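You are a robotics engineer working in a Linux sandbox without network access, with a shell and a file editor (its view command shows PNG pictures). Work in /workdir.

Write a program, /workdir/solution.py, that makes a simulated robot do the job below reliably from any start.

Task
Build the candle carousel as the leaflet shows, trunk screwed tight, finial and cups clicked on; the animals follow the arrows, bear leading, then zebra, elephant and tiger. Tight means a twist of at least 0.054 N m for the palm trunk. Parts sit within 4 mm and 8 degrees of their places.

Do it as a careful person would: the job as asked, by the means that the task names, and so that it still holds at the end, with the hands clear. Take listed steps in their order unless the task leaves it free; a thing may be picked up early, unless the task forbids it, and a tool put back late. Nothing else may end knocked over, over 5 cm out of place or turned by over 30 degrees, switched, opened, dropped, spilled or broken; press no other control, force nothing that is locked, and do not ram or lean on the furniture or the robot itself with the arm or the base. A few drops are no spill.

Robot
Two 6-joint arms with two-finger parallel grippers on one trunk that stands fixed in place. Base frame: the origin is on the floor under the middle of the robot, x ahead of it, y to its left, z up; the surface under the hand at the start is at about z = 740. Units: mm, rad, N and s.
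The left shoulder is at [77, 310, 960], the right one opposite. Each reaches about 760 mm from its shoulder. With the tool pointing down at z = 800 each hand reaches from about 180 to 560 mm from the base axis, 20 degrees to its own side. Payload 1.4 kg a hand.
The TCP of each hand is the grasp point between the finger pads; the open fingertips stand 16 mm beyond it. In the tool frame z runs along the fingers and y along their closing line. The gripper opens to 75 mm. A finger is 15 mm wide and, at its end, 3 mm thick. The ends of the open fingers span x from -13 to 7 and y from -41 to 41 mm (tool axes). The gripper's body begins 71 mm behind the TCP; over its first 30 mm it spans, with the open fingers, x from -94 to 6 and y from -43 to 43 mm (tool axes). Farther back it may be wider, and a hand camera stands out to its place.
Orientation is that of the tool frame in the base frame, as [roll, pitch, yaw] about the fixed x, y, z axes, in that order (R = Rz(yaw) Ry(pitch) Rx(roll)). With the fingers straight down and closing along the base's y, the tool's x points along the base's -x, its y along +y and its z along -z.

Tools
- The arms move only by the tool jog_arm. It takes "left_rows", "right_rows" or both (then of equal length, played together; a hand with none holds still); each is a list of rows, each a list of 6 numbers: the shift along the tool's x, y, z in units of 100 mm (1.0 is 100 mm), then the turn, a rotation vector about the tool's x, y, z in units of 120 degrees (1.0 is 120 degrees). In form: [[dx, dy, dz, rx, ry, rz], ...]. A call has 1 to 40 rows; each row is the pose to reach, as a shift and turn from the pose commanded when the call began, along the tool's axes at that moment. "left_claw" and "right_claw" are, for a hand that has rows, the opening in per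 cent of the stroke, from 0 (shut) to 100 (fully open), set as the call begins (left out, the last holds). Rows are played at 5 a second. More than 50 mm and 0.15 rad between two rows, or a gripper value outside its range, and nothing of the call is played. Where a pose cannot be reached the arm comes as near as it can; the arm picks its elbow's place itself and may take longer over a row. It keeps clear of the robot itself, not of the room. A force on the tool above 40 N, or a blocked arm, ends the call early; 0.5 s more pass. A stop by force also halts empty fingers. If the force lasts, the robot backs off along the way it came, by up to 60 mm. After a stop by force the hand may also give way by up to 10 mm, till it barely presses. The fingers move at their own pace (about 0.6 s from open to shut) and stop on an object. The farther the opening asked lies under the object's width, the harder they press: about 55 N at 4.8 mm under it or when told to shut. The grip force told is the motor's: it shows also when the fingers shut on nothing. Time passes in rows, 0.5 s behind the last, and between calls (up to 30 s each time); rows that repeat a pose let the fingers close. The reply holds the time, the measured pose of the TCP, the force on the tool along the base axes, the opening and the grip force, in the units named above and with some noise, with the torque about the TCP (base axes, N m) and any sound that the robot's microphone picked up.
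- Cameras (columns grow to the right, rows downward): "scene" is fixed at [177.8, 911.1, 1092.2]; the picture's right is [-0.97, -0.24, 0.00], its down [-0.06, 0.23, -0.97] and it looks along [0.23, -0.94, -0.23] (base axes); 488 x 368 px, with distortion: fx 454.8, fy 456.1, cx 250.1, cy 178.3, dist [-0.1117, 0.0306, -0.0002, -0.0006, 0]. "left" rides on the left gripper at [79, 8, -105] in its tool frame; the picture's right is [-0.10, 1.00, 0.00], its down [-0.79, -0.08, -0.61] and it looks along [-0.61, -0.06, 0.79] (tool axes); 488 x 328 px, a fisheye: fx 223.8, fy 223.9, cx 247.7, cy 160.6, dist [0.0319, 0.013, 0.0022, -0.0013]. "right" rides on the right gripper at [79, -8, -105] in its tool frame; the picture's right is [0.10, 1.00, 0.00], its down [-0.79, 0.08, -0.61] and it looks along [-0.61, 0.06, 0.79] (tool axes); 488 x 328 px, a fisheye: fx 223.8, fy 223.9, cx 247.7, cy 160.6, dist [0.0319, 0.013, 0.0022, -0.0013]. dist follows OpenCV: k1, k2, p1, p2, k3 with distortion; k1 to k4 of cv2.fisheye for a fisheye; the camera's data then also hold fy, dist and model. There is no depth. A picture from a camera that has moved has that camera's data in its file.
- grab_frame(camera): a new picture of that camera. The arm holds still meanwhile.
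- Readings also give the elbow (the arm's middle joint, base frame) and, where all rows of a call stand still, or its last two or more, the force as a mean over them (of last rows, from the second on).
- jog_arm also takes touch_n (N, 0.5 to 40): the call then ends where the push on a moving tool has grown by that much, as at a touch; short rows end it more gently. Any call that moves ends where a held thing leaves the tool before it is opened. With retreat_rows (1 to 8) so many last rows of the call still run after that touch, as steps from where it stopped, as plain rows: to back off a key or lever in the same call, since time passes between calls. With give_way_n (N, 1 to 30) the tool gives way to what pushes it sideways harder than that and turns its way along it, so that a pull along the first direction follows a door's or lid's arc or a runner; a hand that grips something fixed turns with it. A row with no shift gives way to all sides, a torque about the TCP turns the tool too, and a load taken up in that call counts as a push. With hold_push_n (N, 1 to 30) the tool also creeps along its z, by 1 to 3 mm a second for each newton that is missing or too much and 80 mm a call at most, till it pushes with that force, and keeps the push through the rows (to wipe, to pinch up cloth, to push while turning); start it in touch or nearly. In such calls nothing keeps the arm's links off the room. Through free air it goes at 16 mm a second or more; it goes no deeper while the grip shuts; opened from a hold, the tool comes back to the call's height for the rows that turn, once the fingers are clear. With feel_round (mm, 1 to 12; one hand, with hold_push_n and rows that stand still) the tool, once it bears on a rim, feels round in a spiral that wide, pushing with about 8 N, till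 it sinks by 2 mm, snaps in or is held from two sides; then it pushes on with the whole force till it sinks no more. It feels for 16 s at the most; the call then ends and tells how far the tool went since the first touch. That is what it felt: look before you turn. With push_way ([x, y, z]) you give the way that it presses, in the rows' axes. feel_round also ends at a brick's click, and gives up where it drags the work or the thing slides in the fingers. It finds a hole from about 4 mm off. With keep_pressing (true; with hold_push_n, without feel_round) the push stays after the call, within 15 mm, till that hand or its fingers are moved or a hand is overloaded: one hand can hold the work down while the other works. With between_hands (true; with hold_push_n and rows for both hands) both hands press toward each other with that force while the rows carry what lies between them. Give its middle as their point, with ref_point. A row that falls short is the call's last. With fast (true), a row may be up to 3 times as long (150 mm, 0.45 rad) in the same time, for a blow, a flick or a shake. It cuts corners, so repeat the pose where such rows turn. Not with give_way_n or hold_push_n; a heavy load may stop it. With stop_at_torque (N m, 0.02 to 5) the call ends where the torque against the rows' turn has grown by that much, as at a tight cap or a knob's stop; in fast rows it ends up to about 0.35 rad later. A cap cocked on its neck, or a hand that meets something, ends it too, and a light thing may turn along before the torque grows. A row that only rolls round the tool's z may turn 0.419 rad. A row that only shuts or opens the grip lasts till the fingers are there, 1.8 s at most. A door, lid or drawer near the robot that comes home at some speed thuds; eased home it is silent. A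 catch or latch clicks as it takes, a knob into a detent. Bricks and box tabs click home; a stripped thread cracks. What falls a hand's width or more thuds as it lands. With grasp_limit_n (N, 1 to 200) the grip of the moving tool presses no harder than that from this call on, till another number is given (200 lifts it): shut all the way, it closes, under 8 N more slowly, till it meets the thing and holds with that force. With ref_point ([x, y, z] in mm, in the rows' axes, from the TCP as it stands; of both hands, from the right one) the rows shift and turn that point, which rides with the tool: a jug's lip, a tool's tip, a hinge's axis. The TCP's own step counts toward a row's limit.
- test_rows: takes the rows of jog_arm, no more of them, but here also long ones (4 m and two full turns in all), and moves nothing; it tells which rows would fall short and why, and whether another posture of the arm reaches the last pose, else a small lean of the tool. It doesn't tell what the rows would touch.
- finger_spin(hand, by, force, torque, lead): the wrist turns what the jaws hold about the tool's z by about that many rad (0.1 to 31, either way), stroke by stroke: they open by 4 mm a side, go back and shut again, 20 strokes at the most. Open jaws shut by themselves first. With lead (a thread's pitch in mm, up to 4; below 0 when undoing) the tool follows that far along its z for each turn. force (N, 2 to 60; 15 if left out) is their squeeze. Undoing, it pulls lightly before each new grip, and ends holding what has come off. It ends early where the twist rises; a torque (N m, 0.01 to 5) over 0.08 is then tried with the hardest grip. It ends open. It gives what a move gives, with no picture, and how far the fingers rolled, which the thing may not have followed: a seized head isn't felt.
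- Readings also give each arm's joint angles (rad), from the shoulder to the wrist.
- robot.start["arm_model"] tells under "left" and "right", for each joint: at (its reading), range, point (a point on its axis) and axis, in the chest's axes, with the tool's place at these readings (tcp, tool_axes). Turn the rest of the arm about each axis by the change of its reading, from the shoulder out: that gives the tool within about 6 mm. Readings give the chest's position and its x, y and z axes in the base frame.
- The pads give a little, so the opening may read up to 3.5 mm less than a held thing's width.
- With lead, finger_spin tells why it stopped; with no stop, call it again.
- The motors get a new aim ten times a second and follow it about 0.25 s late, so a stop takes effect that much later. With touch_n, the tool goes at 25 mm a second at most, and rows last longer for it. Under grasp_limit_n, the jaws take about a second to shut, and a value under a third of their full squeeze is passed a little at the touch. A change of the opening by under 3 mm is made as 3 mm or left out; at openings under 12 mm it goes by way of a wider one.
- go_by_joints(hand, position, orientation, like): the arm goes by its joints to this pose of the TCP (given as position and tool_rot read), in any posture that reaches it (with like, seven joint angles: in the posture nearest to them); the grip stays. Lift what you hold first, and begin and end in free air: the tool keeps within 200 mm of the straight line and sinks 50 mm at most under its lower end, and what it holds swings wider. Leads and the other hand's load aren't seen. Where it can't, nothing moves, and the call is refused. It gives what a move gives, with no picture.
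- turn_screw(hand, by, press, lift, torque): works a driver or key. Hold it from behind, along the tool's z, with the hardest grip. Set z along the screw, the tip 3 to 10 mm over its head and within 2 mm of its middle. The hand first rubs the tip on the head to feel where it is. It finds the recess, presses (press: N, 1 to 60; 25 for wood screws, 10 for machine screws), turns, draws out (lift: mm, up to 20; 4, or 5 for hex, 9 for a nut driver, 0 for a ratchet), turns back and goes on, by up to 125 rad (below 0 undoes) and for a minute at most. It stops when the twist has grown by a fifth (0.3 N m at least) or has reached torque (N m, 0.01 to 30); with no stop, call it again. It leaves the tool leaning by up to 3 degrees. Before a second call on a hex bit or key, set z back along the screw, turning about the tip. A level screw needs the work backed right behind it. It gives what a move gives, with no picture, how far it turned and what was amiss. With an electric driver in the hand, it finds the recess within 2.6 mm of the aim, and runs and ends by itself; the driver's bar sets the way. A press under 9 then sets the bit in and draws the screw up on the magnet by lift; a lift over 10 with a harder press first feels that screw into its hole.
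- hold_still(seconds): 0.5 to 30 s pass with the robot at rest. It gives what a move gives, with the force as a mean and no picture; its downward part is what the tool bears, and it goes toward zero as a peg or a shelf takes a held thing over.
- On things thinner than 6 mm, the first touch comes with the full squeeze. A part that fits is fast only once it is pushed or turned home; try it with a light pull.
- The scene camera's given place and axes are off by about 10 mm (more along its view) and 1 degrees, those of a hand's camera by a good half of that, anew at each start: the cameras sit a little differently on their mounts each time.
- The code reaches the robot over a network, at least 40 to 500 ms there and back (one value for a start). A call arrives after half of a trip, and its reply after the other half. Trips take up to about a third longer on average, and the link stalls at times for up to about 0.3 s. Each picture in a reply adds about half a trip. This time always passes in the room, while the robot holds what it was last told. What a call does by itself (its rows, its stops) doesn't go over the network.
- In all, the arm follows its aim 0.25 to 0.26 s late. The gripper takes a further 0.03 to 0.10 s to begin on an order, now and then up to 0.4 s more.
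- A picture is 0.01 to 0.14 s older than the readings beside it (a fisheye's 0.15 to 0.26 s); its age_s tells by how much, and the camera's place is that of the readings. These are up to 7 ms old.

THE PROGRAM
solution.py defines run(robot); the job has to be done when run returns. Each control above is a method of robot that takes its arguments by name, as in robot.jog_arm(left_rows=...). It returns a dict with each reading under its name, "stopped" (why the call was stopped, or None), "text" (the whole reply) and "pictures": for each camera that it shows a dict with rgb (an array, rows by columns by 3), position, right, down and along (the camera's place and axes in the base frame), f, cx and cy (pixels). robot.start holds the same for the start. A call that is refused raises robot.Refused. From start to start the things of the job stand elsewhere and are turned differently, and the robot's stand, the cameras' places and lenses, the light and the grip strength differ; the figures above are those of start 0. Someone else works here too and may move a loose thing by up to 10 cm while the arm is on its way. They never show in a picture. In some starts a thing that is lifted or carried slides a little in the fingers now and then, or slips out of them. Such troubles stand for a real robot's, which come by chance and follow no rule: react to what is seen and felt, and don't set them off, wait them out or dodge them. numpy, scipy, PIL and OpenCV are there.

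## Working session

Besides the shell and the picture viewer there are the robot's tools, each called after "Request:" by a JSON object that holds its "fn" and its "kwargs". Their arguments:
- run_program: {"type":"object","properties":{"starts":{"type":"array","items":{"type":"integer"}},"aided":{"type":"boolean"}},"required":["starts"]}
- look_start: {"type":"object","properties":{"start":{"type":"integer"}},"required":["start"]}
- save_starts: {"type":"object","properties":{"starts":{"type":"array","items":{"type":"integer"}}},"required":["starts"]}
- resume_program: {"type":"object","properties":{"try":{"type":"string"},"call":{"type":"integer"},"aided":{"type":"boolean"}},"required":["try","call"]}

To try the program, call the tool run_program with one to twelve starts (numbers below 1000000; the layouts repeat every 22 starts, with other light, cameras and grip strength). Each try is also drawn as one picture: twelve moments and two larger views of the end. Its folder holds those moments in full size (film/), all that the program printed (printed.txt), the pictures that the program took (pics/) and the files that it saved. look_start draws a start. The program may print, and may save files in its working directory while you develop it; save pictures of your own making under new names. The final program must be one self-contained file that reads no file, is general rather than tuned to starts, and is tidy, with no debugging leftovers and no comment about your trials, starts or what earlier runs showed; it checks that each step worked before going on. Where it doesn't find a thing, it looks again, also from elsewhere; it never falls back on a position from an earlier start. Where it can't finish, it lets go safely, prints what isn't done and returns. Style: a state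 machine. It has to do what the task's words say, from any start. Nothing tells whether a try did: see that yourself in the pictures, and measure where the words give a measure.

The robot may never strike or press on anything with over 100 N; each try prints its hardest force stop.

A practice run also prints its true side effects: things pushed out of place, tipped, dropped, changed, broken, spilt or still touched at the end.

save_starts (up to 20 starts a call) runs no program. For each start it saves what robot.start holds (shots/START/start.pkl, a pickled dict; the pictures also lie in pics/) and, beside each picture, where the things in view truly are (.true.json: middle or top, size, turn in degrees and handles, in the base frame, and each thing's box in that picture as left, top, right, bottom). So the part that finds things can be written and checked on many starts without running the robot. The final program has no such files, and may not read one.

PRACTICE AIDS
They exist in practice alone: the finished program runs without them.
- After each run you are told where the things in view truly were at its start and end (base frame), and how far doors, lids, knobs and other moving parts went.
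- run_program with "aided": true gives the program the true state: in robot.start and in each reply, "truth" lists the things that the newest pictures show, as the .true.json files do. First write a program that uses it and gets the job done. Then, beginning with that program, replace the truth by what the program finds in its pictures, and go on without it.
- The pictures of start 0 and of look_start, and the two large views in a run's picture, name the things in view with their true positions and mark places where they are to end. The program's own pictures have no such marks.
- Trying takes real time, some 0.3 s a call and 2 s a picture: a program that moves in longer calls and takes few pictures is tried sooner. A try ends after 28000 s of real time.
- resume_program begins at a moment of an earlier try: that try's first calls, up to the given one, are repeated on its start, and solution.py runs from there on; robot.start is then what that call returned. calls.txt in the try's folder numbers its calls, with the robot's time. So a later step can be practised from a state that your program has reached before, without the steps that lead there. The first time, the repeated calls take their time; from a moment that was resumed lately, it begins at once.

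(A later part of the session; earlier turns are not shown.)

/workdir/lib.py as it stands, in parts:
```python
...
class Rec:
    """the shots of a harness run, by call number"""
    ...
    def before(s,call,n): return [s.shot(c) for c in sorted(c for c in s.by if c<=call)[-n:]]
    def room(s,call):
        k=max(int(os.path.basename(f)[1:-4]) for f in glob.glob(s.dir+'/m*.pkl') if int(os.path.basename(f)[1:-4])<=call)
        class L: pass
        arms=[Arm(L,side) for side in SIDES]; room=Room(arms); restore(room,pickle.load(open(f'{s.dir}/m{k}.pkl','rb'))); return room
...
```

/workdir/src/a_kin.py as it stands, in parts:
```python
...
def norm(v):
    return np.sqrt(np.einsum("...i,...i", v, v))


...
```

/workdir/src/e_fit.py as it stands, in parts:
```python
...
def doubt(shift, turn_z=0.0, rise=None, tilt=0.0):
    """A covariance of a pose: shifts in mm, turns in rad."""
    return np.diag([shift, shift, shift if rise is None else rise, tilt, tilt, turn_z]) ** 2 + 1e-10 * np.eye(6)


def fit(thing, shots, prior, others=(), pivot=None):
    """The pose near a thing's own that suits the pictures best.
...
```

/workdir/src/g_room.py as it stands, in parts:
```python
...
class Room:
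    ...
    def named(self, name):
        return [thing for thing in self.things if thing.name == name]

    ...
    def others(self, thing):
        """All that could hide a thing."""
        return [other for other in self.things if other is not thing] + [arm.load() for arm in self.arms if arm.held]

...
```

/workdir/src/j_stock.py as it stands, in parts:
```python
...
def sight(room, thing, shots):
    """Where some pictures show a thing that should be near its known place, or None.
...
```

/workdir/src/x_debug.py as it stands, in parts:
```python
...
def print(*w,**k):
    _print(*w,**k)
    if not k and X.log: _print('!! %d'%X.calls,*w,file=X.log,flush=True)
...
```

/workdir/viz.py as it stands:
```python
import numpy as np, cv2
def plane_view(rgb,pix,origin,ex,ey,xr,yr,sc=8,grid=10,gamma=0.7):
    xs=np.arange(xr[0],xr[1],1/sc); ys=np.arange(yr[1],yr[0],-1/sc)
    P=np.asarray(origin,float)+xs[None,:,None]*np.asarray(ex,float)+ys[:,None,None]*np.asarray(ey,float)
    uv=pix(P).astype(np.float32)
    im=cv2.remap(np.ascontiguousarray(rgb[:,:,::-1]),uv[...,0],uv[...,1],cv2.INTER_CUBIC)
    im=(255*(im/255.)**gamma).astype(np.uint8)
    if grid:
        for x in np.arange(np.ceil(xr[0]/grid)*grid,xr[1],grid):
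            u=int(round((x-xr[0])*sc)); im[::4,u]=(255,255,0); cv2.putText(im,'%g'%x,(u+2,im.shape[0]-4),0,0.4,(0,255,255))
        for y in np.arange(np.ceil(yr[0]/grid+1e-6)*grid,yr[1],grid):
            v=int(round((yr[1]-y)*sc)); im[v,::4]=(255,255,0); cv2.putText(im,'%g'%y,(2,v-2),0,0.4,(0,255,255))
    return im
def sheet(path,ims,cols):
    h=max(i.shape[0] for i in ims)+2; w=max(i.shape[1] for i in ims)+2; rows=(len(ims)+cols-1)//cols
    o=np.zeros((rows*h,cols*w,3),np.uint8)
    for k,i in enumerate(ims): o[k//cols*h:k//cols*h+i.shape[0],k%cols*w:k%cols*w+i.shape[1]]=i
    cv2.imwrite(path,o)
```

Request:
{"fn": "run_program", "kwargs": {"starts": [100,101,102,103,104,105,106,107,108,109,110,111], "aided": true}}

```text
start 100: the program ran to its end; ended at 1810 s after 1007 calls; force stops 0; side effects: none; picture: runs/055_start100/film.png
truly, at the start (base frame, mm): carousel base middle [472.0, -147.0, 770.0], turned -91.0 degrees; brass collar middle [302.0, -280.0, 748.0], turned -171.0 degrees; carousel turntable middle [527.0, -372.0, 761.0], turned -73.0 degrees; wooden tiger middle [424.0, -350.0, 758.0], turned 81.0 degrees; wooden elephant middle [264.0, 201.0, 760.0], turned 90.0 degrees; wooden zebra middle [233.0, -52.0, 763.0], turned 95.0 degrees; wooden bear middle [251.0, 52.0, 758.0], turned 25.0 degrees; palm crown middle [296.0, -153.0, 751.0], turned -147.0 degrees; carousel fan middle [320.0, -392.0, 754.0], turned 97.0 degrees; thin red candle middle [340.0, 43.0, 779.0], turned 94.0 degrees; thin red candle middle [390.0, 46.0, 779.0], turned 94.0 degrees; thin red candle middle [440.0, 50.0, 779.0], turned 94.0 degrees; thin red candle middle [490.0, 53.0, 779.0], turned 94.0 degrees; palm trunk middle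 [548.0, 7.0, 813.0], turned 94.0 degrees; brass finial middle [419.0, 105.0, 750.0], turned 143.0 degrees; candle cup middle [379.0, 162.0, 755.0], turned -157.0 degrees
truly, at the end (base frame, mm): carousel base middle [472.0, -147.0, 770.0], turned -91.0 degrees; carousel turntable middle [472.0, -147.0, 795.0], turned 125.0 degrees; wooden tiger middle [493.0, -177.0, 796.0], turned 35.0 degrees; wooden elephant middle [500.0, -125.0, 798.0], turned 125.0 degrees; wooden zebra middle [450.0, -119.0, 801.0], turned -145.0 degrees; wooden bear middle [444.0, -170.0, 796.0], turned -55.0 degrees; palm crown middle [472.0, -148.0, 889.0], turned -165.0 degrees; carousel fan middle [472.0, -147.0, 914.0], turned 155.0 degrees; thin red candle middle [528.0, -93.0, 803.0], turned 33.0 degrees; thin red candle middle [526.0, -203.0, 803.0], turned 50.0 degrees; thin red candle middle [417.0, -91.0, 803.0], turned 101.0 degrees; thin red candle middle [416.0, -201.0, 803.0], turned 91.0 degrees; palm trunk middle [472.0, -147.0, 873.0], turned -131.0 degrees; brass finial middle [472.0, -147.0, 942.0], turned 118.0 degrees; candle cup middle [526.0, -203.0, 773.0], turned -114.0 degrees; candle cup middle [528.0, -93.0, 773.0], turned 62.0 degrees
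the carousel is built

start 101: the program ran to its end; ended at 2167 s after 1452 calls; force stops 0; side effects: none; picture: runs/055_start101/film.png
truly, at the start (base frame, mm): carousel base middle [483.0, -215.0, 770.0], turned -90.0 degrees; brass collar middle [655.0, -261.0, 748.0], turned 137.0 degrees; carousel turntable middle [572.0, -413.0, 761.0], turned -79.0 degrees; wooden tiger middle [305.0, -493.0, 758.0], turned -70.0 degrees; wooden elephant middle [654.0, -5.0, 760.0], turned 97.0 degrees; wooden zebra middle [418.0, -347.0, 763.0], turned 103.0 degrees; wooden bear middle [289.0, 135.0, 758.0], turned -121.0 degrees; palm crown middle [319.0, -362.0, 751.0], turned 115.0 degrees; carousel fan middle [428.0, -460.0, 754.0], turned 100.0 degrees; thin red candle middle [314.0, -6.0, 779.0], turned 86.0 degrees; thin red candle middle [364.0, -10.0, 779.0], turned 86.0 degrees; thin red candle middle [414.0, -13.0, 779.0], turned 86.0 degrees; thin red candle middle [464.0, -17.0, 779.0], turned 86.0 degrees; palm trunk middle [515.0, -71.0, 813.0], turned 86.0 degrees; brass finial middle [558.0, 57.0, 750.0], turned -81.0 degrees; candle cup middle [339.0, -269.0, 755.0], turned -49.0 degrees
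truly, at the end (base frame, mm): carousel base middle [482.0, -214.0, 770.0], turned -90.0 degrees; carousel turntable middle [482.0, -214.0, 795.0], turned 118.0 degrees; wooden tiger middle [514.0, -197.0, 796.0], turned 118.0 degrees; wooden elephant middle [464.0, -184.0, 798.0], turned -152.0 degrees; wooden zebra middle [452.0, -233.0, 801.0], turned -62.0 degrees; wooden bear middle [502.0, -245.0, 796.0], turned 29.0 degrees; palm crown middle [482.0, -215.0, 889.0], turned 147.0 degrees; carousel fan middle [483.0, -214.0, 914.0], turned 133.0 degrees; thin red candle middle [537.0, -159.0, 803.0], turned -75.0 degrees; thin red candle middle [538.0, -269.0, 803.0], turned 38.0 degrees; thin red candle middle [427.0, -270.0, 803.0], turned 56.0 degrees; thin red candle middle [427.0, -159.0, 803.0], turned 96.0 degrees; palm trunk middle [482.0, -214.0, 873.0], turned -145.0 degrees; brass finial middle [482.0, -214.0, 942.0], turned 142.0 degrees; candle cup middle [427.0, -160.0, 773.0], turned -37.0 degrees; candle cup middle [538.0, -269.0, 773.0], turned 58.0 degrees
insert: no room for the right hand at the cup
insert: the candle does not go in
insert: the candle does not go in
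the carousel is built

start 102: the program ran to its end; ended at 1863 s after 1048 calls; force stops 0; side effects: none; picture: runs/055_start102/film.png
truly, at the start (base frame, mm): carousel base middle [483.0, -215.0, 770.0], turned -90.0 degrees; brass collar middle [301.0, -138.0, 748.0], turned 44.0 degrees; carousel turntable middle [617.0, -386.0, 761.0], turned -180.0 degrees; wooden tiger middle [477.0, 90.0, 758.0], turned 107.0 degrees; wooden elephant middle [351.0, -206.0, 760.0], turned 67.0 degrees; wooden zebra middle [342.0, -451.0, 763.0], turned -79.0 degrees; wooden bear middle [418.0, 80.0, 758.0], turned -163.0 degrees; palm crown middle [324.0, -335.0, 751.0], turned 113.0 degrees; carousel fan middle [456.0, -446.0, 754.0], turned 110.0 degrees; thin red candle middle [347.0, 17.0, 779.0], turned 80.0 degrees; thin red candle middle [396.0, 9.0, 779.0], turned 80.0 degrees; thin red candle middle [445.0, 1.0, 779.0], turned 80.0 degrees; thin red candle middle [495.0, -7.0, 779.0], turned 80.0 degrees; palm trunk middle [541.0, -66.0, 813.0], turned 80.0 degrees; brass finial middle [663.0, 23.0, 750.0], turned 144.0 degrees; candle cup middle [625.0, -278.0, 755.0], turned -122.0 degrees
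truly, at the end (base frame, mm): carousel base middle [483.0, -215.0, 770.0], turned -90.0 degrees; carousel turntable middle [483.0, -215.0, 795.0], turned 38.0 degrees; wooden tiger middle [506.0, -243.0, 796.0], turned 38.0 degrees; wooden elephant middle [510.0, -192.0, 798.0], turned 128.0 degrees; wooden zebra middle [459.0, -188.0, 801.0], turned -142.0 degrees; wooden bear middle [456.0, -239.0, 796.0], turned -52.0 degrees; palm crown middle [483.0, -215.0, 889.0], turned 149.0 degrees; carousel fan middle [483.0, -215.0, 914.0], turned 136.0 degrees; thin red candle middle [538.0, -159.0, 803.0], turned 20.0 degrees; thin red candle middle [538.0, -270.0, 803.0], turned 39.0 degrees; thin red candle middle [427.0, -160.0, 803.0], turned 41.0 degrees; thin red candle middle [427.0, -270.0, 803.0], turned 60.0 degrees; palm trunk middle [483.0, -215.0, 873.0], turned -141.0 degrees; brass finial middle [483.0, -215.0, 942.0], turned 110.0 degrees; candle cup middle [428.0, -270.0, 773.0], turned -113.0 degrees; candle cup middle [538.0, -159.0, 773.0], turned 94.0 degrees
the carousel is built

start 103: the program ran to its end; ended at 2472 s after 1417 calls; force stops 0; side effects: none; picture: runs/055_start103/film.png
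truly, at the start (base frame, mm): carousel base middle [433.0, -115.0, 770.0], turned -90.0 degrees; brass collar middle [232.0, -42.0, 748.0], turned -82.0 degrees; carousel turntable middle [493.0, -322.0, 761.0], turned 178.0 degrees; wooden tiger middle [299.0, -26.0, 758.0], turned 132.0 degrees; wooden elephant middle [261.0, 75.0, 760.0], turned -72.0 degrees; wooden zebra middle [228.0, -137.0, 763.0], turned 168.0 degrees; wooden bear middle [292.0, -93.0, 758.0], turned 159.0 degrees; palm crown middle [254.0, -206.0, 751.0], turned -166.0 degrees; carousel fan middle [326.0, -343.0, 754.0], turned 172.0 degrees; thin red candle middle [332.0, 97.0, 779.0], turned 93.0 degrees; thin red candle middle [382.0, 99.0, 779.0], turned 93.0 degrees; thin red candle middle [432.0, 102.0, 779.0], turned 93.0 degrees; thin red candle middle [482.0, 104.0, 779.0], turned 93.0 degrees; palm trunk middle [539.0, 57.0, 813.0], turned 93.0 degrees; brass finial middle [557.0, -93.0, 750.0], turned -19.0 degrees; candle cup middle [371.0, 209.0, 755.0], turned -111.0 degrees
truly, at the end (base frame, mm): carousel base middle [433.0, -115.0, 770.0], turned -90.0 degrees; carousel turntable middle [433.0, -115.0, 795.0], turned 40.0 degrees; wooden tiger middle [409.0, -88.0, 796.0], turned -140.0 degrees; wooden elephant middle [407.0, -139.0, 798.0], turned -50.0 degrees; wooden zebra middle [458.0, -141.0, 801.0], turned 41.0 degrees; wooden bear middle [458.0, -90.0, 796.0], turned 130.0 degrees; palm crown middle [433.0, -115.0, 889.0], turned -139.0 degrees; carousel fan middle [433.0, -115.0, 914.0], turned -159.0 degrees; thin red candle middle [488.0, -169.0, 803.0], turned 54.0 degrees; thin red candle middle [378.0, -170.0, 803.0], turned 73.0 degrees; thin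 red candle middle [377.0, -60.0, 803.0], turned 43.0 degrees; thin red candle middle [487.0, -59.0, 803.0], turned 13.0 degrees; palm trunk middle [433.0, -115.0, 873.0], turned -136.0 degrees; brass finial middle [433.0, -115.0, 942.0], turned -126.0 degrees; candle cup middle [488.0, -169.0, 773.0], turned -63.0 degrees; candle cup middle [488.0, -59.0, 773.0], turned 58.0 degrees
look_again: the collar does not sit well
insert: the collar does not go in
pick: the collar is not where it was
pick: the cup is not where it was
the carousel is built

start 104: the program ran to its end; ended at 2093 s after 1287 calls; force stops 0; side effects: none; picture: runs/055_start104/film.png
truly, at the start (base frame, mm): carousel base middle [533.0, -115.0, 770.0], turned -90.0 degrees; brass collar middle [335.0, -381.0, 748.0], turned -83.0 degrees; carousel turntable middle [621.0, -296.0, 761.0], turned -78.0 degrees; wooden tiger middle [451.0, 193.0, 758.0], turned 84.0 degrees; wooden elephant middle [331.0, -170.0, 760.0], turned 143.0 degrees; wooden zebra middle [374.0, -50.0, 763.0], turned -8.0 degrees; wooden bear middle [682.0, -14.0, 758.0], turned 175.0 degrees; palm crown middle [366.0, -254.0, 751.0], turned 105.0 degrees; carousel fan middle [487.0, -336.0, 754.0], turned 91.0 degrees; thin red candle middle [460.0, 115.0, 779.0], turned 89.0 degrees; thin red candle middle [510.0, 114.0, 779.0], turned 89.0 degrees; thin red candle middle [560.0, 112.0, 779.0], turned 89.0 degrees; thin red candle middle [610.0, 111.0, 779.0], turned 89.0 degrees; palm trunk middle [664.0, 60.0, 813.0], turned 89.0 degrees; brass finial middle [662.0, -50.0, 750.0], turned 55.0 degrees; candle cup middle [351.0, 17.0, 755.0], turned 31.0 degrees
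truly, at the end (base frame, mm): carousel base middle [496.0, -139.0, 770.0], turned -89.0 degrees; carousel turntable middle [496.0, -139.0, 795.0], turned 135.0 degrees; wooden tiger middle [471.0, -165.0, 796.0], turned -45.0 degrees; wooden elephant middle [523.0, -163.0, 798.0], turned 45.0 degrees; wooden zebra middle [520.0, -113.0, 801.0], turned 135.0 degrees; wooden bear middle [469.0, -115.0, 796.0], turned -135.0 degrees; palm crown middle [496.0, -139.0, 889.0], turned 134.0 degrees; carousel fan middle [496.0, -139.0, 914.0], turned 120.0 degrees; thin red candle middle [441.0, -195.0, 803.0], turned 79.0 degrees; thin red candle middle [440.0, -85.0, 803.0], turned 40.0 degrees; thin red candle middle [550.0, -84.0, 803.0], turned 19.0 degrees; thin red candle middle [551.0, -194.0, 803.0], turned 126.0 degrees; palm trunk middle [496.0, -139.0, 873.0], turned -116.0 degrees; brass finial middle [496.0, -139.0, 942.0], turned 161.0 degrees; candle cup middle [551.0, -194.0, 773.0], turned 148.0 degrees; candle cup middle [440.0, -85.0, 773.0], turned -70.0 degrees
pick: the cup is not where it was
the carousel is built

start 105: the program ran to its end; ended at 1773 s after 1196 calls; force stops 0; side effects: none; picture: runs/055_start105/film.png
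truly, at the start (base frame, mm): carousel base middle [584.0, -91.0, 770.0], turned -86.0 degrees; brass collar middle [682.0, -417.0, 748.0], turned 32.0 degrees; carousel turntable middle [638.0, -328.0, 761.0], turned -95.0 degrees; wooden tiger middle [330.0, 6.0, 758.0], turned -21.0 degrees; wooden elephant middle [353.0, 57.0, 760.0], turned 84.0 degrees; wooden zebra middle [418.0, -46.0, 763.0], turned -87.0 degrees; wooden bear middle [427.0, -182.0, 758.0], turned 130.0 degrees; palm crown middle [381.0, -262.0, 751.0], turned 105.0 degrees; carousel fan middle [473.0, -371.0, 754.0], turned 100.0 degrees; thin red candle middle [443.0, 110.0, 779.0], turned 90.0 degrees; thin red candle middle [493.0, 110.0, 779.0], turned 90.0 degrees; thin red candle middle [543.0, 110.0, 779.0], turned 90.0 degrees; thin red candle middle [593.0, 110.0, 779.0], turned 90.0 degrees; palm trunk middle [648.0, 60.0, 813.0], turned 90.0 degrees; brass finial middle [683.0, 148.0, 750.0], turned 140.0 degrees; candle cup middle [619.0, 194.0, 755.0], turned 33.0 degrees
truly, at the end (base frame, mm): carousel base middle [504.0, -169.0, 770.0], turned -84.0 degrees; carousel turntable middle [504.0, -169.0, 795.0], turned 131.0 degrees; wooden tiger middle [531.0, -145.0, 796.0], turned 130.0 degrees; wooden elephant middle [479.0, -142.0, 798.0], turned -139.0 degrees; wooden zebra middle [479.0, -194.0, 801.0], turned -49.0 degrees; wooden bear middle [529.0, -194.0, 796.0], turned 41.0 degrees; palm crown middle [504.0, -169.0, 889.0], turned 122.0 degrees; carousel fan middle [504.0, -169.0, 914.0], turned 131.0 degrees; thin red candle middle [554.0, -109.0, 803.0], turned 35.0 degrees; thin red candle middle [444.0, -119.0, 803.0], turned 45.0 degrees; thin red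 candle middle [455.0, -229.0, 803.0], turned 85.0 degrees; thin red candle middle [564.0, -218.0, 803.0], turned 126.0 degrees; palm trunk middle [504.0, -169.0, 873.0], turned -114.0 degrees; brass finial middle [504.0, -169.0, 942.0], turned 127.0 degrees; candle cup middle [455.0, -229.0, 773.0], turned -20.0 degrees; candle cup middle [444.0, -119.0, 773.0], turned 97.0 degrees
pick: stopped in row 4 (right hand): the held thing left the tool; the commanded pose is now the measured one
the collar has slipped out of the fingers
pick: the finial is not where it was
the carousel is built

start 106: the program ran to its end; ended at 1652 s after 1087 calls; force stops 0; side effects: none; picture: runs/055_start106/film.png
truly, at the start (base frame, mm): carousel base middle [417.0, -148.0, 770.0], turned 172.0 degrees; brass collar middle [357.0, 48.0, 748.0], turned 80.0 degrees; carousel turntable middle [602.0, -379.0, 761.0], turned -60.0 degrees; wooden tiger middle [282.0, -173.0, 758.0], turned -88.0 degrees; wooden elephant middle [385.0, 158.0, 760.0], turned 177.0 degrees; wooden zebra middle [477.0, -294.0, 763.0], turned -10.0 degrees; wooden bear middle [335.0, -13.0, 758.0], turned -1.0 degrees; palm crown middle [291.0, -318.0, 751.0], turned 81.0 degrees; carousel fan middle [429.0, -405.0, 754.0], turned 97.0 degrees; thin red candle middle [410.0, 66.0, 779.0], turned 87.0 degrees; thin red candle middle [460.0, 64.0, 779.0], turned 87.0 degrees; thin red candle middle [510.0, 61.0, 779.0], turned 87.0 degrees; thin red candle middle [560.0, 59.0, 779.0], turned 87.0 degrees; palm trunk middle [612.0, 6.0, 813.0], turned 87.0 degrees; brass finial middle [672.0, 76.0, 750.0], turned -24.0 degrees; candle cup middle [339.0, 108.0, 755.0],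 turned 163.0 degrees
truly, at the end (base frame, mm): carousel base middle [417.0, -148.0, 770.0], turned 172.0 degrees; carousel turntable middle [417.0, -148.0, 795.0], turned 122.0 degrees; wooden tiger middle [387.0, -168.0, 796.0], turned -58.0 degrees; wooden elephant middle [437.0, -177.0, 798.0], turned 33.0 degrees; wooden zebra middle [446.0, -127.0, 801.0], turned 122.0 degrees; wooden bear middle [396.0, -119.0, 796.0], turned -148.0 degrees; palm crown middle [417.0, -148.0, 889.0], turned 142.0 degrees; carousel fan middle [417.0, -148.0, 914.0], turned 134.0 degrees; thin red candle middle [370.0, -85.0, 803.0], turned 68.0 degrees; thin red candle middle [354.0, -195.0, 803.0], turned 88.0 degrees; thin red candle middle [479.0, -101.0, 803.0], turned 18.0 degrees; thin red candle middle [464.0, -210.0, 803.0], turned 148.0 degrees; palm trunk middle [417.0, -148.0, 873.0], turned -151.0 degrees; brass finial middle [417.0, -148.0, 942.0], turned -31.0 degrees; candle cup middle [479.0, -101.0, 773.0], turned 125.0 degrees; candle cup middle [370.0, -86.0, 773.0], turned -151.0 degrees
pick: the trunk is not where it was
the carousel is built

start 107: the program ran to its end; ended at 1828 s after 1206 calls; force stops 0; side effects: none; picture: runs/055_start107/film.png
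truly, at the start (base frame, mm): carousel base middle [555.0, -116.0, 770.0], turned 167.0 degrees; brass collar middle [359.0, -59.0, 748.0], turned -89.0 degrees; carousel turntable middle [661.0, -323.0, 761.0], turned 17.0 degrees; wooden tiger middle [357.0, 8.0, 758.0], turned 125.0 degrees; wooden elephant middle [363.0, 76.0, 760.0], turned 8.0 degrees; wooden zebra middle [397.0, 200.0, 763.0], turned 31.0 degrees; wooden bear middle [314.0, 173.0, 758.0], turned -93.0 degrees; palm crown middle [374.0, -270.0, 751.0], turned 113.0 degrees; carousel fan middle [498.0, -338.0, 754.0], turned 84.0 degrees; thin red candle middle [428.0, 87.0, 779.0], turned 92.0 degrees; thin red candle middle [478.0, 89.0, 779.0], turned 92.0 degrees; thin red candle middle [528.0, 90.0, 779.0], turned 92.0 degrees; thin red candle middle [578.0, 92.0, 779.0], turned 92.0 degrees; palm trunk middle [635.0, 44.0, 813.0], turned 92.0 degrees; brass finial middle [670.0, 143.0, 750.0], turned 2.0 degrees; candle cup middle [430.0, 149.0, 755.0], turned -72.0 degrees
truly, at the end (base frame, mm): carousel base middle [495.0, -146.0, 770.0], turned 168.0 degrees; carousel turntable middle [495.0, -146.0, 795.0], turned -138.0 degrees; wooden elephant middle [521.0, -120.0, 798.0], turned 133.0 degrees; wooden zebra middle [470.0, -120.0, 801.0], turned -137.0 degrees; wooden bear middle [471.0, -172.0, 796.0], turned -48.0 degrees; palm crown middle [496.0, -146.0, 889.0], turned 132.0 degrees; carousel fan middle [495.0, -145.0, 914.0], turned 107.0 degrees; thin red candle middle [538.0, -211.0, 803.0], turned 71.0 degrees; thin red candle middle [453.0, -80.0, 803.0], turned 51.0 degrees; thin red candle middle [430.0, -188.0, 803.0], turned 79.0 degrees; thin red candle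 middle [560.0, -102.0, 803.0], turned 19.0 degrees; palm trunk middle [495.0, -146.0, 873.0], turned -116.0 degrees; brass finial middle [495.0, -146.0, 942.0], turned 9.0 degrees; candle cup middle [538.0, -211.0, 773.0], turned -25.0 degrees; candle cup middle [560.0, -103.0, 773.0], turned -18.0 degrees; candle cup middle [452.0, -80.0, 773.0], turned -135.0 degrees
the carousel is built

start 108: the program ran to its end; ended at 2600 s after 1695 calls; force stops 0; side effects: none; picture: runs/055_start108/film.png
truly, at the start (base frame, mm): carousel base middle [567.0, -124.0, 770.0], turned -1.0 degrees; brass collar middle [359.0, -178.0, 748.0], turned 130.0 degrees; carousel turntable middle [626.0, -300.0, 761.0], turned 175.0 degrees; wooden tiger middle [542.0, 149.0, 758.0], turned -120.0 degrees; wooden elephant middle [342.0, 129.0, 760.0], turned -18.0 degrees; wooden zebra middle [346.0, 66.0, 763.0], turned 47.0 degrees; wooden bear middle [413.0, 135.0, 758.0], turned 27.0 degrees; palm crown middle [341.0, -382.0, 751.0], turned 63.0 degrees; carousel fan middle [472.0, -407.0, 754.0], turned 95.0 degrees; thin red candle middle [432.0, 68.0, 779.0], turned 89.0 degrees; thin red candle middle [482.0, 67.0, 779.0], turned 89.0 degrees; thin red candle middle [532.0, 66.0, 779.0], turned 89.0 degrees; thin red candle middle [582.0, 65.0, 779.0], turned 89.0 degrees; palm trunk middle [636.0, 14.0, 813.0], turned 89.0 degrees; brass finial middle [689.0, 72.0, 750.0], turned 158.0 degrees; candle cup middle [405.0, -101.0, 755.0], turned 94.0 degrees
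truly, at the end (base frame, mm): carousel base middle [508.0, -151.0, 770.0], turned -7.0 degrees; carousel turntable middle [509.0, -151.0, 795.0], turned -51.0 degrees; wooden tiger middle [532.0, -178.0, 796.0], turned 40.0 degrees; wooden elephant middle [536.0, -126.0, 798.0], turned 129.0 degrees; wooden zebra middle [484.0, -124.0, 801.0], turned -141.0 degrees; wooden bear middle [483.0, -175.0, 796.0], turned -51.0 degrees; palm crown middle [509.0, -151.0, 889.0], turned 100.0 degrees; carousel fan middle [509.0, -151.0, 914.0], turned 120.0 degrees; thin red candle middle [570.0, -103.0, 803.0], turned 30.0 degrees; thin red candle middle [447.0, -199.0, 803.0], turned 52.0 degrees; thin red candle middle [461.0, -89.0, 803.0], turned 43.0 degrees; thin red candle middle [556.0, -212.0, 803.0], turned 126.0 degrees; palm trunk middle [509.0, -151.0, 873.0], turned -134.0 degrees; brass finial middle [509.0, -151.0, 942.0], turned 174.0 degrees; candle cup middle [460.0, -89.0, 773.0], turned 87.0 degrees; candle cup middle [570.0, -103.0, 773.0], turned 110.0 degrees
insert: stopped in row 4 (right hand): the held thing left the tool; the commanded pose is now the measured one
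the collar has slipped out of the fingers
insert: stopped in row 3 (right hand): the held thing left the tool; the commanded pose is now the measured one
the collar has slipped out of the fingers
look_again: the collar does not sit well
pick: the candle is not where it was
pick: the candle is not where it was
pick: the candle is not where it was
insert: the candle does not go in
the carousel is built

start 109: the program ran to its end; ended at 1714 s after 1136 calls; force stops 0; side effects: none; picture: runs/055_start109/film.png
truly, at the start (base frame, mm): carousel base middle [531.0, -161.0, 770.0], turned -88.0 degrees; brass collar middle [338.0, -84.0, 748.0], turned 179.0 degrees; carousel turntable middle [638.0, -347.0, 761.0], turned -76.0 degrees; wooden tiger middle [363.0, -151.0, 758.0], turned 114.0 degrees; wooden elephant middle [452.0, 147.0, 760.0], turned 45.0 degrees; wooden zebra middle [318.0, -225.0, 763.0], turned 88.0 degrees; wooden bear middle [525.0, 122.0, 758.0], turned -18.0 degrees; palm crown middle [331.0, -327.0, 751.0], turned 33.0 degrees; carousel fan middle [486.0, -402.0, 754.0], turned 90.0 degrees; thin red candle middle [429.0, 58.0, 779.0], turned 84.0 degrees; thin red candle middle [479.0, 53.0, 779.0], turned 84.0 degrees; thin red candle middle [529.0, 48.0, 779.0], turned 84.0 degrees; thin red candle middle [579.0, 43.0, 779.0], turned 84.0 degrees; palm trunk middle [628.0, -12.0, 813.0], turned 84.0 degrees; brass finial middle [681.0, -175.0, 750.0], turned -70.0 degrees; candle cup middle [586.0, 147.0, 755.0], turned -46.0 degrees
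truly, at the end (base frame, mm): carousel base middle [531.0, -161.0, 770.0], turned -89.0 degrees; carousel turntable middle [531.0, -161.0, 795.0], turned 129.0 degrees; wooden tiger middle [559.0, -138.0, 796.0], turned 129.0 degrees; wooden elephant middle [507.0, -134.0, 798.0], turned -141.0 degrees; wooden zebra middle [504.0, -185.0, 801.0], turned -51.0 degrees; wooden bear middle [555.0, -187.0, 796.0], turned 38.0 degrees; palm crown middle [531.0, -161.0, 889.0], turned 66.0 degrees; carousel fan middle [531.0, -161.0, 914.0], turned 123.0 degrees; thin red candle middle [429.0, 58.0, 779.0], turned 84.0 degrees; thin red candle middle [479.0, 53.0, 779.0], turned 84.0 degrees; thin red candle middle [529.0, 48.0, 779.0], turned 84.0 degrees; thin red candle middle [578.0, 43.0, 779.0], turned 84.0 degrees; palm trunk middle [531.0, -161.0, 873.0], turned -136.0 degrees; brass finial middle [531.0, -161.0, 942.0], turned -149.0 degrees; candle cup middle [365.0, -80.0, 755.0], turned -62.0 degrees; candle cup middle [477.0, -217.0, 773.0], turned 90.0 degrees
pick: the crown is not where it was
pick: the finial is not where it was
set_down: stopped in row 5 (left hand): the held thing left the tool; the commanded pose is now the measured one
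the cup has slipped out of the fingers
insert: no room for the right hand at the cup
pick: the fingers shut to 0 mm on the cup
pick: the cup is not where it was
pick: the fingers shut to 26 mm on the cup
insert: no room for the right hand at the cup
pick: the cup is not where it was
plan: no hand can bring the cup to its place
plan: no hand can bring the cup to its place
plan: no hand can bring the cup to its place
plan: no hand can bring the cup to its place
plan: no hand can bring the cup to its place
plan: no hand can bring the cup to its place
not done: cup, candle, candle, candle, candle

start 110: the program ran to its end; ended at 2367 s after 1332 calls; force stops 0; side effects: none; picture: runs/055_start110/film.png
truly, at the start (base frame, mm): carousel base middle [485.0, -131.0, 770.0], turned -91.0 degrees; brass collar middle [389.0, 12.0, 748.0], turned -13.0 degrees; carousel turntable middle [595.0, -342.0, 761.0], turned 123.0 degrees; wooden tiger middle [291.0, 55.0, 758.0], turned 34.0 degrees; wooden elephant middle [370.0, 184.0, 760.0], turned 131.0 degrees; wooden zebra middle [276.0, 190.0, 763.0], turned 2.0 degrees; wooden bear middle [316.0, -58.0, 758.0], turned -130.0 degrees; palm crown middle [322.0, -300.0, 751.0], turned 98.0 degrees; carousel fan middle [428.0, -360.0, 754.0], turned 100.0 degrees; thin red candle middle [389.0, 123.0, 779.0], turned 88.0 degrees; thin red candle middle [439.0, 121.0, 779.0], turned 88.0 degrees; thin red candle middle [489.0, 120.0, 779.0], turned 88.0 degrees; thin red candle middle [539.0, 118.0, 779.0], turned 88.0 degrees; palm trunk middle [592.0, 66.0, 813.0], turned 88.0 degrees; brass finial middle [612.0, -92.0, 750.0], turned 63.0 degrees; candle cup middle [636.0, -19.0, 755.0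], turned 72.0 degrees
truly, at the end (base frame, mm): carousel base middle [485.0, -132.0, 770.0], turned -91.0 degrees; brass collar middle [484.0, -132.0, 766.0], turned -58.0 degrees; carousel turntable middle [485.0, -132.0, 795.0], turned -55.0 degrees; wooden tiger middle [464.0, -103.0, 796.0], turned -145.0 degrees; wooden elephant middle [457.0, -154.0, 798.0], turned -55.0 degrees; wooden zebra middle [507.0, -160.0, 801.0], turned 35.0 degrees; wooden bear middle [513.0, -109.0, 796.0], turned 125.0 degrees; palm crown middle [485.0, -132.0, 889.0], turned 115.0 degrees; carousel fan middle [485.0, -132.0, 914.0], turned 135.0 degrees; thin red candle middle [388.0, 122.0, 779.0], turned 88.0 degrees; thin red candle middle [438.0, 120.0, 779.0], turned 88.0 degrees; thin red candle middle [430.0, -76.0, 803.0], turned 47.0 degrees; thin red candle middle [429.0, -186.0, 803.0], turned 77.0 degrees; palm trunk middle [485.0, -132.0, 873.0], turned -147.0 degrees; brass finial middle [485.0, -132.0, 942.0], turned 120.0 degrees; candle cup middle [429.0, -186.0, 773.0], turned 11.0 degrees
insert: stopped in row 6 (right hand): the held thing left the tool; the commanded pose is now the measured one
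the cup has slipped out of the fingers
pick: the candle is not where it was
pick: the candle is not where it was
pick: the candle is not where it was
pick: the candle is not where it was
pick: the candle is not where it was
pick: the candle is not where it was
pick: the candle is not where it was
pick: the candle is not where it was
pick: the candle is not where it was
pick: the candle is not where it was
pick: the candle is not where it was
pick: the candle is not where it was
not done: candle, candle

start 111: the program ran to its end; ended at 2006 s after 1205 calls; force stops 0; side effects: none; picture: runs/055_start111/film.png
truly, at the start (base frame, mm): carousel base middle [533.0, -115.0, 770.0], turned -90.0 degrees; brass collar middle [387.0, -69.0, 748.0], turned 5.0 degrees; carousel turntable middle [649.0, -323.0, 761.0], turned 143.0 degrees; wooden tiger middle [705.0, -144.0, 758.0], turned -90.0 degrees; wooden elephant middle [391.0, -5.0, 760.0], turned 88.0 degrees; wooden zebra middle [366.0, -197.0, 763.0], turned 148.0 degrees; wooden bear middle [372.0, -135.0, 758.0], turned 81.0 degrees; palm crown middle [356.0, -275.0, 751.0], turned 81.0 degrees; carousel fan middle [483.0, -344.0, 754.0], turned 92.0 degrees; thin red candle middle [443.0, 110.0, 779.0], turned 90.0 degrees; thin red candle middle [493.0, 110.0, 779.0], turned 90.0 degrees; thin red candle middle [543.0, 110.0, 779.0], turned 90.0 degrees; thin red candle middle [593.0, 110.0, 779.0], turned 90.0 degrees; palm trunk middle [648.0, 60.0, 813.0], turned 90.0 degrees; brass finial middle [443.0, 177.0, 750.0], turned 121.0 degrees; candle cup middle [744.0, 87.0, 755.0], turned 102.0 degrees
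truly, at the end (base frame, mm): carousel base middle [496.0, -140.0, 770.0], turned -90.0 degrees; carousel turntable middle [496.0, -140.0, 795.0], turned -53.0 degrees; wooden tiger middle [475.0, -112.0, 796.0], turned -143.0 degrees; wooden elephant middle [469.0, -163.0, 798.0], turned -53.0 degrees; wooden zebra middle [520.0, -167.0, 801.0], turned 37.0 degrees; wooden bear middle [524.0, -116.0, 796.0], turned 127.0 degrees; palm crown middle [497.0, -140.0, 889.0], turned 97.0 degrees; carousel fan middle [497.0, -140.0, 914.0], turned 113.0 degrees; thin red candle middle [551.0, -84.0, 803.0], turned 31.0 degrees; thin red candle middle [441.0, -85.0, 803.0], turned 50.0 degrees; thin red candle middle [441.0, -195.0, 803.0], turned 78.0 degrees; thin red candle middle [551.0, -195.0, 803.0], turned 129.0 degrees; palm trunk middle [496.0, -140.0, 873.0], turned -122.0 degrees; brass finial middle [496.0, -140.0, 942.0], turned 152.0 degrees; candle cup middle [552.0, -195.0, 773.0], turned 150.0 degrees; candle cup middle [551.0, -85.0, 773.0], turned -9.0 degrees
pick: the cup is not where it was
insert: no room for the right hand at the cup
insert: no room for the left hand at the cup
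the carousel is built
```

```bash
cd /workdir; cat > pk2.py <<'EOF'
import sys,glob,re,collections
C=collections.defaultdict(collections.Counter)
for f in sorted(glob.glob('runs/%s_*/log.txt'%sys.argv[1])):
    for l in open(f):
        w=l.split()
        if len(w)>3 and w[1] in('peck','press'): C[w[2]][w[-1]]+=1
for k,v in C.items(): print(k,dict(v))
EOF
python3 pk2.py 055; grep -c "CALL" runs/055*/log.txt; grep -h "CALL" runs/055*/log.txt | grep -v snap | cut -c1-200; grep -n "!!" runs/055_start110/log.txt | head -8; 
```

```text
collar {'IN': 11, 'MISS': 16, 'MISS2': 14, 'IN2': 2}
turntable {'IN': 12, 'MISS': 2, 'MISS2': 2}
bear {'MISS': 15, 'IN2': 5, 'IN': 7, 'MISS2': 10}
zebra {'IN': 9, 'MISS': 4, 'MISS2': 1, 'IN2': 3}
elephant {'MISS': 10, 'MISS2': 9, 'IN': 11, 'IN2': 1}
tiger {'IN': 12, 'MISS': 4, 'MISS2': 4}
trunk {'IN': 11, 'MISS': 1, 'IN2': 1}
crown {'IN': 11, 'MISS': 1, 'IN2': 1}
fan {'IN': 11, 'MISS': 1, 'IN2': 1}
finial {'IN': 12, 'MISS': 1, 'MISS2': 1}
cup {'IN': 34, 'MISS': 17, 'IN2': 13, 'MISS2': 4}
candle {'IN': 32, 'MISS': 39, 'IN2': 10, 'MISS2': 29}
runs/055_start100/log.txt:5
runs/055_start101/log.txt:5
runs/055_start102/log.txt:5
runs/055_start103/log.txt:5
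runs/055_start104/log.txt:5
runs/055_start105/log.txt:6
runs/055_start106/log.txt:5
runs/055_start107/log.txt:5
runs/055_start108/log.txt:7
runs/055_start109/log.txt:5
runs/055_start110/log.txt:6
runs/055_start111/log.txt:5
  74 CALL jog_arm stopped in row 4 (right hand): the held thing left the tool; the commanded pose is now the measured one None []
  80 CALL jog_arm stopped in row 4 (right hand): the held thing left the tool; the commanded pose is now the measured one None []
  116 CALL jog_arm stopped in row 3 (right hand): the held thing left the tool; the commanded pose is now the measured one None []
  869 CALL jog_arm stopped in row 5 (left hand): the held thing left the tool; the commanded pose is now the measured one None []
  754 CALL jog_arm stopped in row 6 (right hand): the held thing left the tool; the commanded pose is now the measured one None []
299:!! 754 insert: stopped in row 6 (right hand): the held thing left the tool; the commanded pose is now the measured one
301:!! 755 the cup has slipped out of the fingers
445:!! 1099 pick: the candle is not where it was
455:!! 1120 pick: the candle is not where it was
465:!! 1141 pick: the candle is not where it was
475:!! 1162 pick: the candle is not where it was
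485:!! 1183 pick: the candle is not where it was
495:!! 1204 pick: the candle is not where it was
```

```bash
cd /workdir; awk '/PLAN candle/{c++} c>=3' runs/055_start110/log.txt | cut -c1-200 | head -40
```

```text
1090 t1949 cpu125 PLAN candle
  1090 plan candle [433.7 122.6 748. ] 3.21 start 1.32 left 0/65 [39.   0.  25.2] -> [534.9 -76.7 772.1]
1092 t1956 cpu126 PICK candle
  1099 sight candle [433.1 121.5 747.9] moved [-0.6 -1.1 -0.1] [ 0. -0. -0.] 0.98 104.22
!! 1099 pick: the candle is not where it was
1099 t1965 cpu126 RECOVER candle
1100 t1967 cpu126 SEARCH 
  1109 sight rack [485.4  94.7 740.6] moved [ 0.1 -1.   0.5] [ 1.1 -0.4  0. ] 0.82 665.32
  1109 sight candle [383.9 123.2 748.4] moved [-0.1 -0.9  0.4] [-0. -0.  0.] 0.90 143.55
  1109 found candle [433.8 121.3 748.4] [0. 0. 1.] 0.89 0.83
1109 t1983 cpu127 PLAN candle
  1109 plan candle [433.8 121.3 748.4] 3.28 start 1.39 left 0/65 [39.   0.  25.2] -> [534.9 -76.7 772.1]
1109 t1983 cpu129 PICK candle
  1120 sight candle [433.8 121.7 748. ] moved [-0.   0.4 -0.5] [ 0. -0. -0.] 0.93 158.31
!! 1120 pick: the candle is not where it was
1120 t2001 cpu129 RECOVER candle
1121 t2003 cpu129 SEARCH 
  1130 sight rack [485.6  94.8 740.7] moved [ 0.2 -0.9  0.6] [ 1.1 -0.4  0. ] 0.83 705.81
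  1130 sight candle [384.1 123.3 748.5] moved [ 0.1 -0.8  0.5] [-0. -0.  0.] 0.91 143.53
  1130 found candle [434.  121.4 748.5] [-0.  0.  1.] 0.89 0.84
1130 t2019 cpu130 PLAN candle
  1130 plan candle [434.  121.4 748.5] 3.28 start 1.39 left 0/65 [39.   0.  25.2] -> [534.9 -76.7 772.1]
1130 t2019 cpu131 PICK candle
  1141 sight candle [433.5 121.4 748.1] moved [-0.5  0.  -0.4] [ 0. -0. -0.] 0.94 157.95
!! 1141 pick: the candle is not where it was
1141 t2037 cpu132 RECOVER candle
1142 t2039 cpu132 SEARCH 
  1151 sight rack [485.5  94.3 740.3] moved [ 0.1 -1.4  0.2] [ 0.  -0.  -0.1] 0.78 704.93
  1151 sight candle [384.1 123.1 748.4] moved [ 0.1 -1.   0.4] [-0. -0.  0.] 0.90 143.11
  1151 found candle [434.2 121.3 748.4] [ 0. -0.  1.] 0.89 0.83
1151 t2055 cpu133 PLAN candle
  1151 plan candle [434.2 121.3 748.4] 3.28 start 1.39 left 0/65 [39.   0.  25.2] -> [534.9 -76.7 772.1]
1151 t2055 cpu134 PICK candle
  1162 sight candle [433.1 121.3 748.3] moved [-1.1 -0.  -0.1] [ 0. -0. -0.] 0.93 159.80
!! 1162 pick: the candle is not where it was
1162 t2073 cpu134 RECOVER candle
1163 t2075 cpu134 SEARCH 
  1172 sight rack [485.5  94.8 740.6] moved [ 0.1 -0.9  0.5] [ 1.1 -0.4  0. ] 0.83 704.79
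  1172 sight candle [383.9 123.2 748.4] moved [-0.1 -0.9  0.5] [-0. -0.  0.] 0.90 143.41
  1172 found candle [433.9 121.4 748.4] [-0. -0.  1.] 0.89 0.85
```

```bash
cd /workdir; cat > q4.py <<'EOF'
from lib import *
R=Rec('055_start110'); room=R.room(1099); part=min(room.named('candle'),key=lambda t:norm(t.position-[433,121,748])); S=R.before(1099,3)
seen=sight(room,part,S)
for s in S:
    f=fit(seen,[s],doubt(1.0),room.others(part)); print(s.call,f.match,f.evidence,s.tcp)
cv2.imwrite('v/a.png',np.hstack([s.rgb for s in S])[...,::-1])
EOF
python3 q4.py; for s in 103 104 105 106 108 109 111 101; do echo == $s; grep -B1 "!!" runs/055_start$s/log.txt | grep -v "^--" | cut -c1-180 | head -24; done
```

```text
1095 0.9771286438156817 56.08679620433821 [427.33 168.57 856.16]
1097 0.9789475897380283 48.08194940547328 [428.16  77.82 858.15]
1099 0.0 0.0 [427.35 122.41 829.04]
== 103
  111 on seat collar [-0.5  7.   8.6] [ 0.2 -3.3  0. ] 0.21 evidence 169.66
!! 119 look_again: the collar does not sit well
  303 press collar to [-1.8  0.1  2. ] [ 0.6 -0.6  2.1] MISS2
!! 304 insert: the collar does not go in
  323 sight collar [ 390.2 -127.5  755.9] moved [ 1.5  1.5 -0.9] [ 2.5  6.7 -0. ] 0.52 133.14
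!! 323 pick: the collar is not where it was
  1139 sight cup [367.  210.8 740.7] moved [-0.2  1.6  0.7] [-0.  0.  0.] 0.50 288.16
!! 1139 pick: the cup is not where it was
1415 t2463 cpu140 FINISH 
!! 1417 the carousel is built
== 104
  1039 sight cup [349.9  69.3 739.9] moved [ 6.6 -5.   0. ] [ 0. -0. -0.] 0.06 215.48
!! 1039 pick: the cup is not where it was
1285 t2083 cpu128 FINISH 
!! 1287 the carousel is built
== 105
  74 CALL jog_arm stopped in row 4 (right hand): the held thing left the tool; the commanded pose is now the measured one None []
!! 74 pick: stopped in row 4 (right hand): the held thing left the tool; the commanded pose is now the measured one
74 t128 cpu38 RECOVER collar
!! 75 the collar has slipped out of the fingers
  617 sight finial [351.7   1.1 749.9] moved [ 2.3 -0.   0.9] [ 1.   2.5 -2.2] 0.52 187.84
!! 617 pick: the finial is not where it was
1194 t1764 cpu124 FINISH 
!! 1196 the carousel is built
== 106
  337 sight trunk [610.7   7.9 748.7] moved [-0.6  2.3  0.4] [ 0.  0. -0.] 0.59 361.67
!! 337 pick: the trunk is not where it was
1085 t1644 cpu135 FINISH 
!! 1087 the carousel is built
== 108
  80 CALL jog_arm stopped in row 4 (right hand): the held thing left the tool; the commanded pose is now the measured one None []
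!! 80 insert: stopped in row 4 (right hand): the held thing left the tool; the commanded pose is now the measured one
80 t136 cpu38 RECOVER collar
!! 81 the collar has slipped out of the fingers
  116 CALL jog_arm stopped in row 3 (right hand): the held thing left the tool; the commanded pose is now the measured one None []
!! 116 insert: stopped in row 3 (right hand): the held thing left the tool; the commanded pose is now the measured one
116 t180 cpu40 RECOVER collar
!! 117 the collar has slipped out of the fingers
  134 on seat collar [-4.3  1.3 10.6] [ 1.1  0.6 -0. ] 0.42 evidence 163.62
!! 142 look_again: the collar does not sit well
  1213 sight candle [529.4  68.1 747.9] moved [0.2 0.6 0. ] [-0. -0. -0.] 0.86 136.93
!! 1213 pick: the candle is not where it was
  1234 sight candle [529.6  68.  748.2] moved [ 0.7  0.8 -0.2] [-0. -0. -0.] 0.90 194.68
!! 1234 pick: the candle is not where it was
  1255 sight candle [529.9  67.7 747.9] moved [ 0.8  0.6 -0.1] [-0.  0.  0.] 0.89 195.53
!! 1255 pick: the candle is not where it was
  1543 press candle to [ 1.3 -0.8 -2.2] [-3.7  1.7  1.4] MISS2
!! 1544 insert: the candle does not go in
1693 t2591 cpu161 FINISH 
!! 1695 the carousel is built
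== 109
  534 sight crown [ 324.  -329.4  739.9] moved [-4.4 -3.1  0. ] [-0.   0.   0.2] 0.12 478.65
!! 534 pick: the crown is not where it was
  632 sight finial [366.1 156.5 749.2] moved [ 0.8 -8.5  0.3] [  8.8  -5.7 -19.2] 0.49 184.28
!! 632 pick: the finial is not where it was
  869 CALL jog_arm stopped in row 5 (left hand): the held thing left the tool; the commanded pose is now the measured one None []
!! 869 set_down: stopped in row 5 (left hand): the held thing left the tool; the commanded pose is now the measured one
869 t1289 cpu100 RECOVER cup
!! 870 the cup has slipped out of the fingers
923 t1368 cpu105 INSERT cup
!! 923 insert: no room for the right hand at the cup
  1005 sight cup [575.2 152.6 740.2] moved [ 4.3 -0.6 -0.1] [-2.7 -4.1 -0. ] 0.62 480.49
!! 1012 pick: the fingers shut to 0 mm on the cup
  1054 sight cup [355.4 -72.6 740.4] moved [-4.9  2.6  0.4] [ 0.  0. -0.] 0.56 229.32
!! 1054 pick: the cup is not where it was
  1075 sight cup [356.3 -73.  741.1] moved [-0.7 -0.3  0.6] [0. 0. 0.] 0.54 433.50
!! 1079 pick: the fingers shut to 26 mm on the cup
1099 t1626 cpu121 INSERT cup
!! 1099 insert: no room for the right hand at the cup
  1119 sight cup [361.7 -77.7 740.4] moved [ 1.4 -1.   0.4] [ 0.  0. -0.] 0.54 310.53
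!! 1119 pick: the cup is not where it was
  1129 plan cup [363.  -78.6 769.9] inf start 6.94 right 0/-175 [ -0.5   0.  -11.9] -> [ 584.5 -106.2  757.9]
!! 1129 plan: no hand can bring the cup to its place
  1130 plan cup [363.  -78.6 769.9] inf start 6.94 right 0/-175 [ -0.5   0.  -11.9] -> [ 584.5 -106.2  757.9]
!! 1130 plan: no hand can bring the cup to its place
== 111
  837 sight cup [ 374.1 -285.4  740.1] moved [-0.3  1.3  0.1] [-0. -0.  0.] 0.29 251.37
!! 837 pick: the cup is not where it was
866 t1426 cpu91 INSERT cup
!! 866 insert: no room for the right hand at the cup
  962 in hand 16.50 [-0.2  0.7 -0.3] [-0.6 -3.   0.7] 0.59 views 2 total [-1.5  1.1  0.8] -5.03
!! 962 insert: no room for the left hand at the cup
1203 t1996 cpu119 FINISH 
!! 1205 the carousel is built
== 101
  786 in hand 15.70 [-0.5 -0.1 -1.4] [ 0.6 -3.3 -1. ] 0.74 views 2 total [-2.1  0.3 -1.5] -5.34
!! 786 insert: no room for the right hand at the cup
  1212 press candle to [ 1.1 -0.8  0.8] [0.  0.7 1.9] MISS2
!! 1213 insert: the candle does not go in
  1372 press candle to [ 0.6 -1.   3.3] [0.9 0.2 1. ] MISS2
!! 1373 insert: the candle does not go in
1450 t2158 cpu149 FINISH 
!! 1452 the carousel is built
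```

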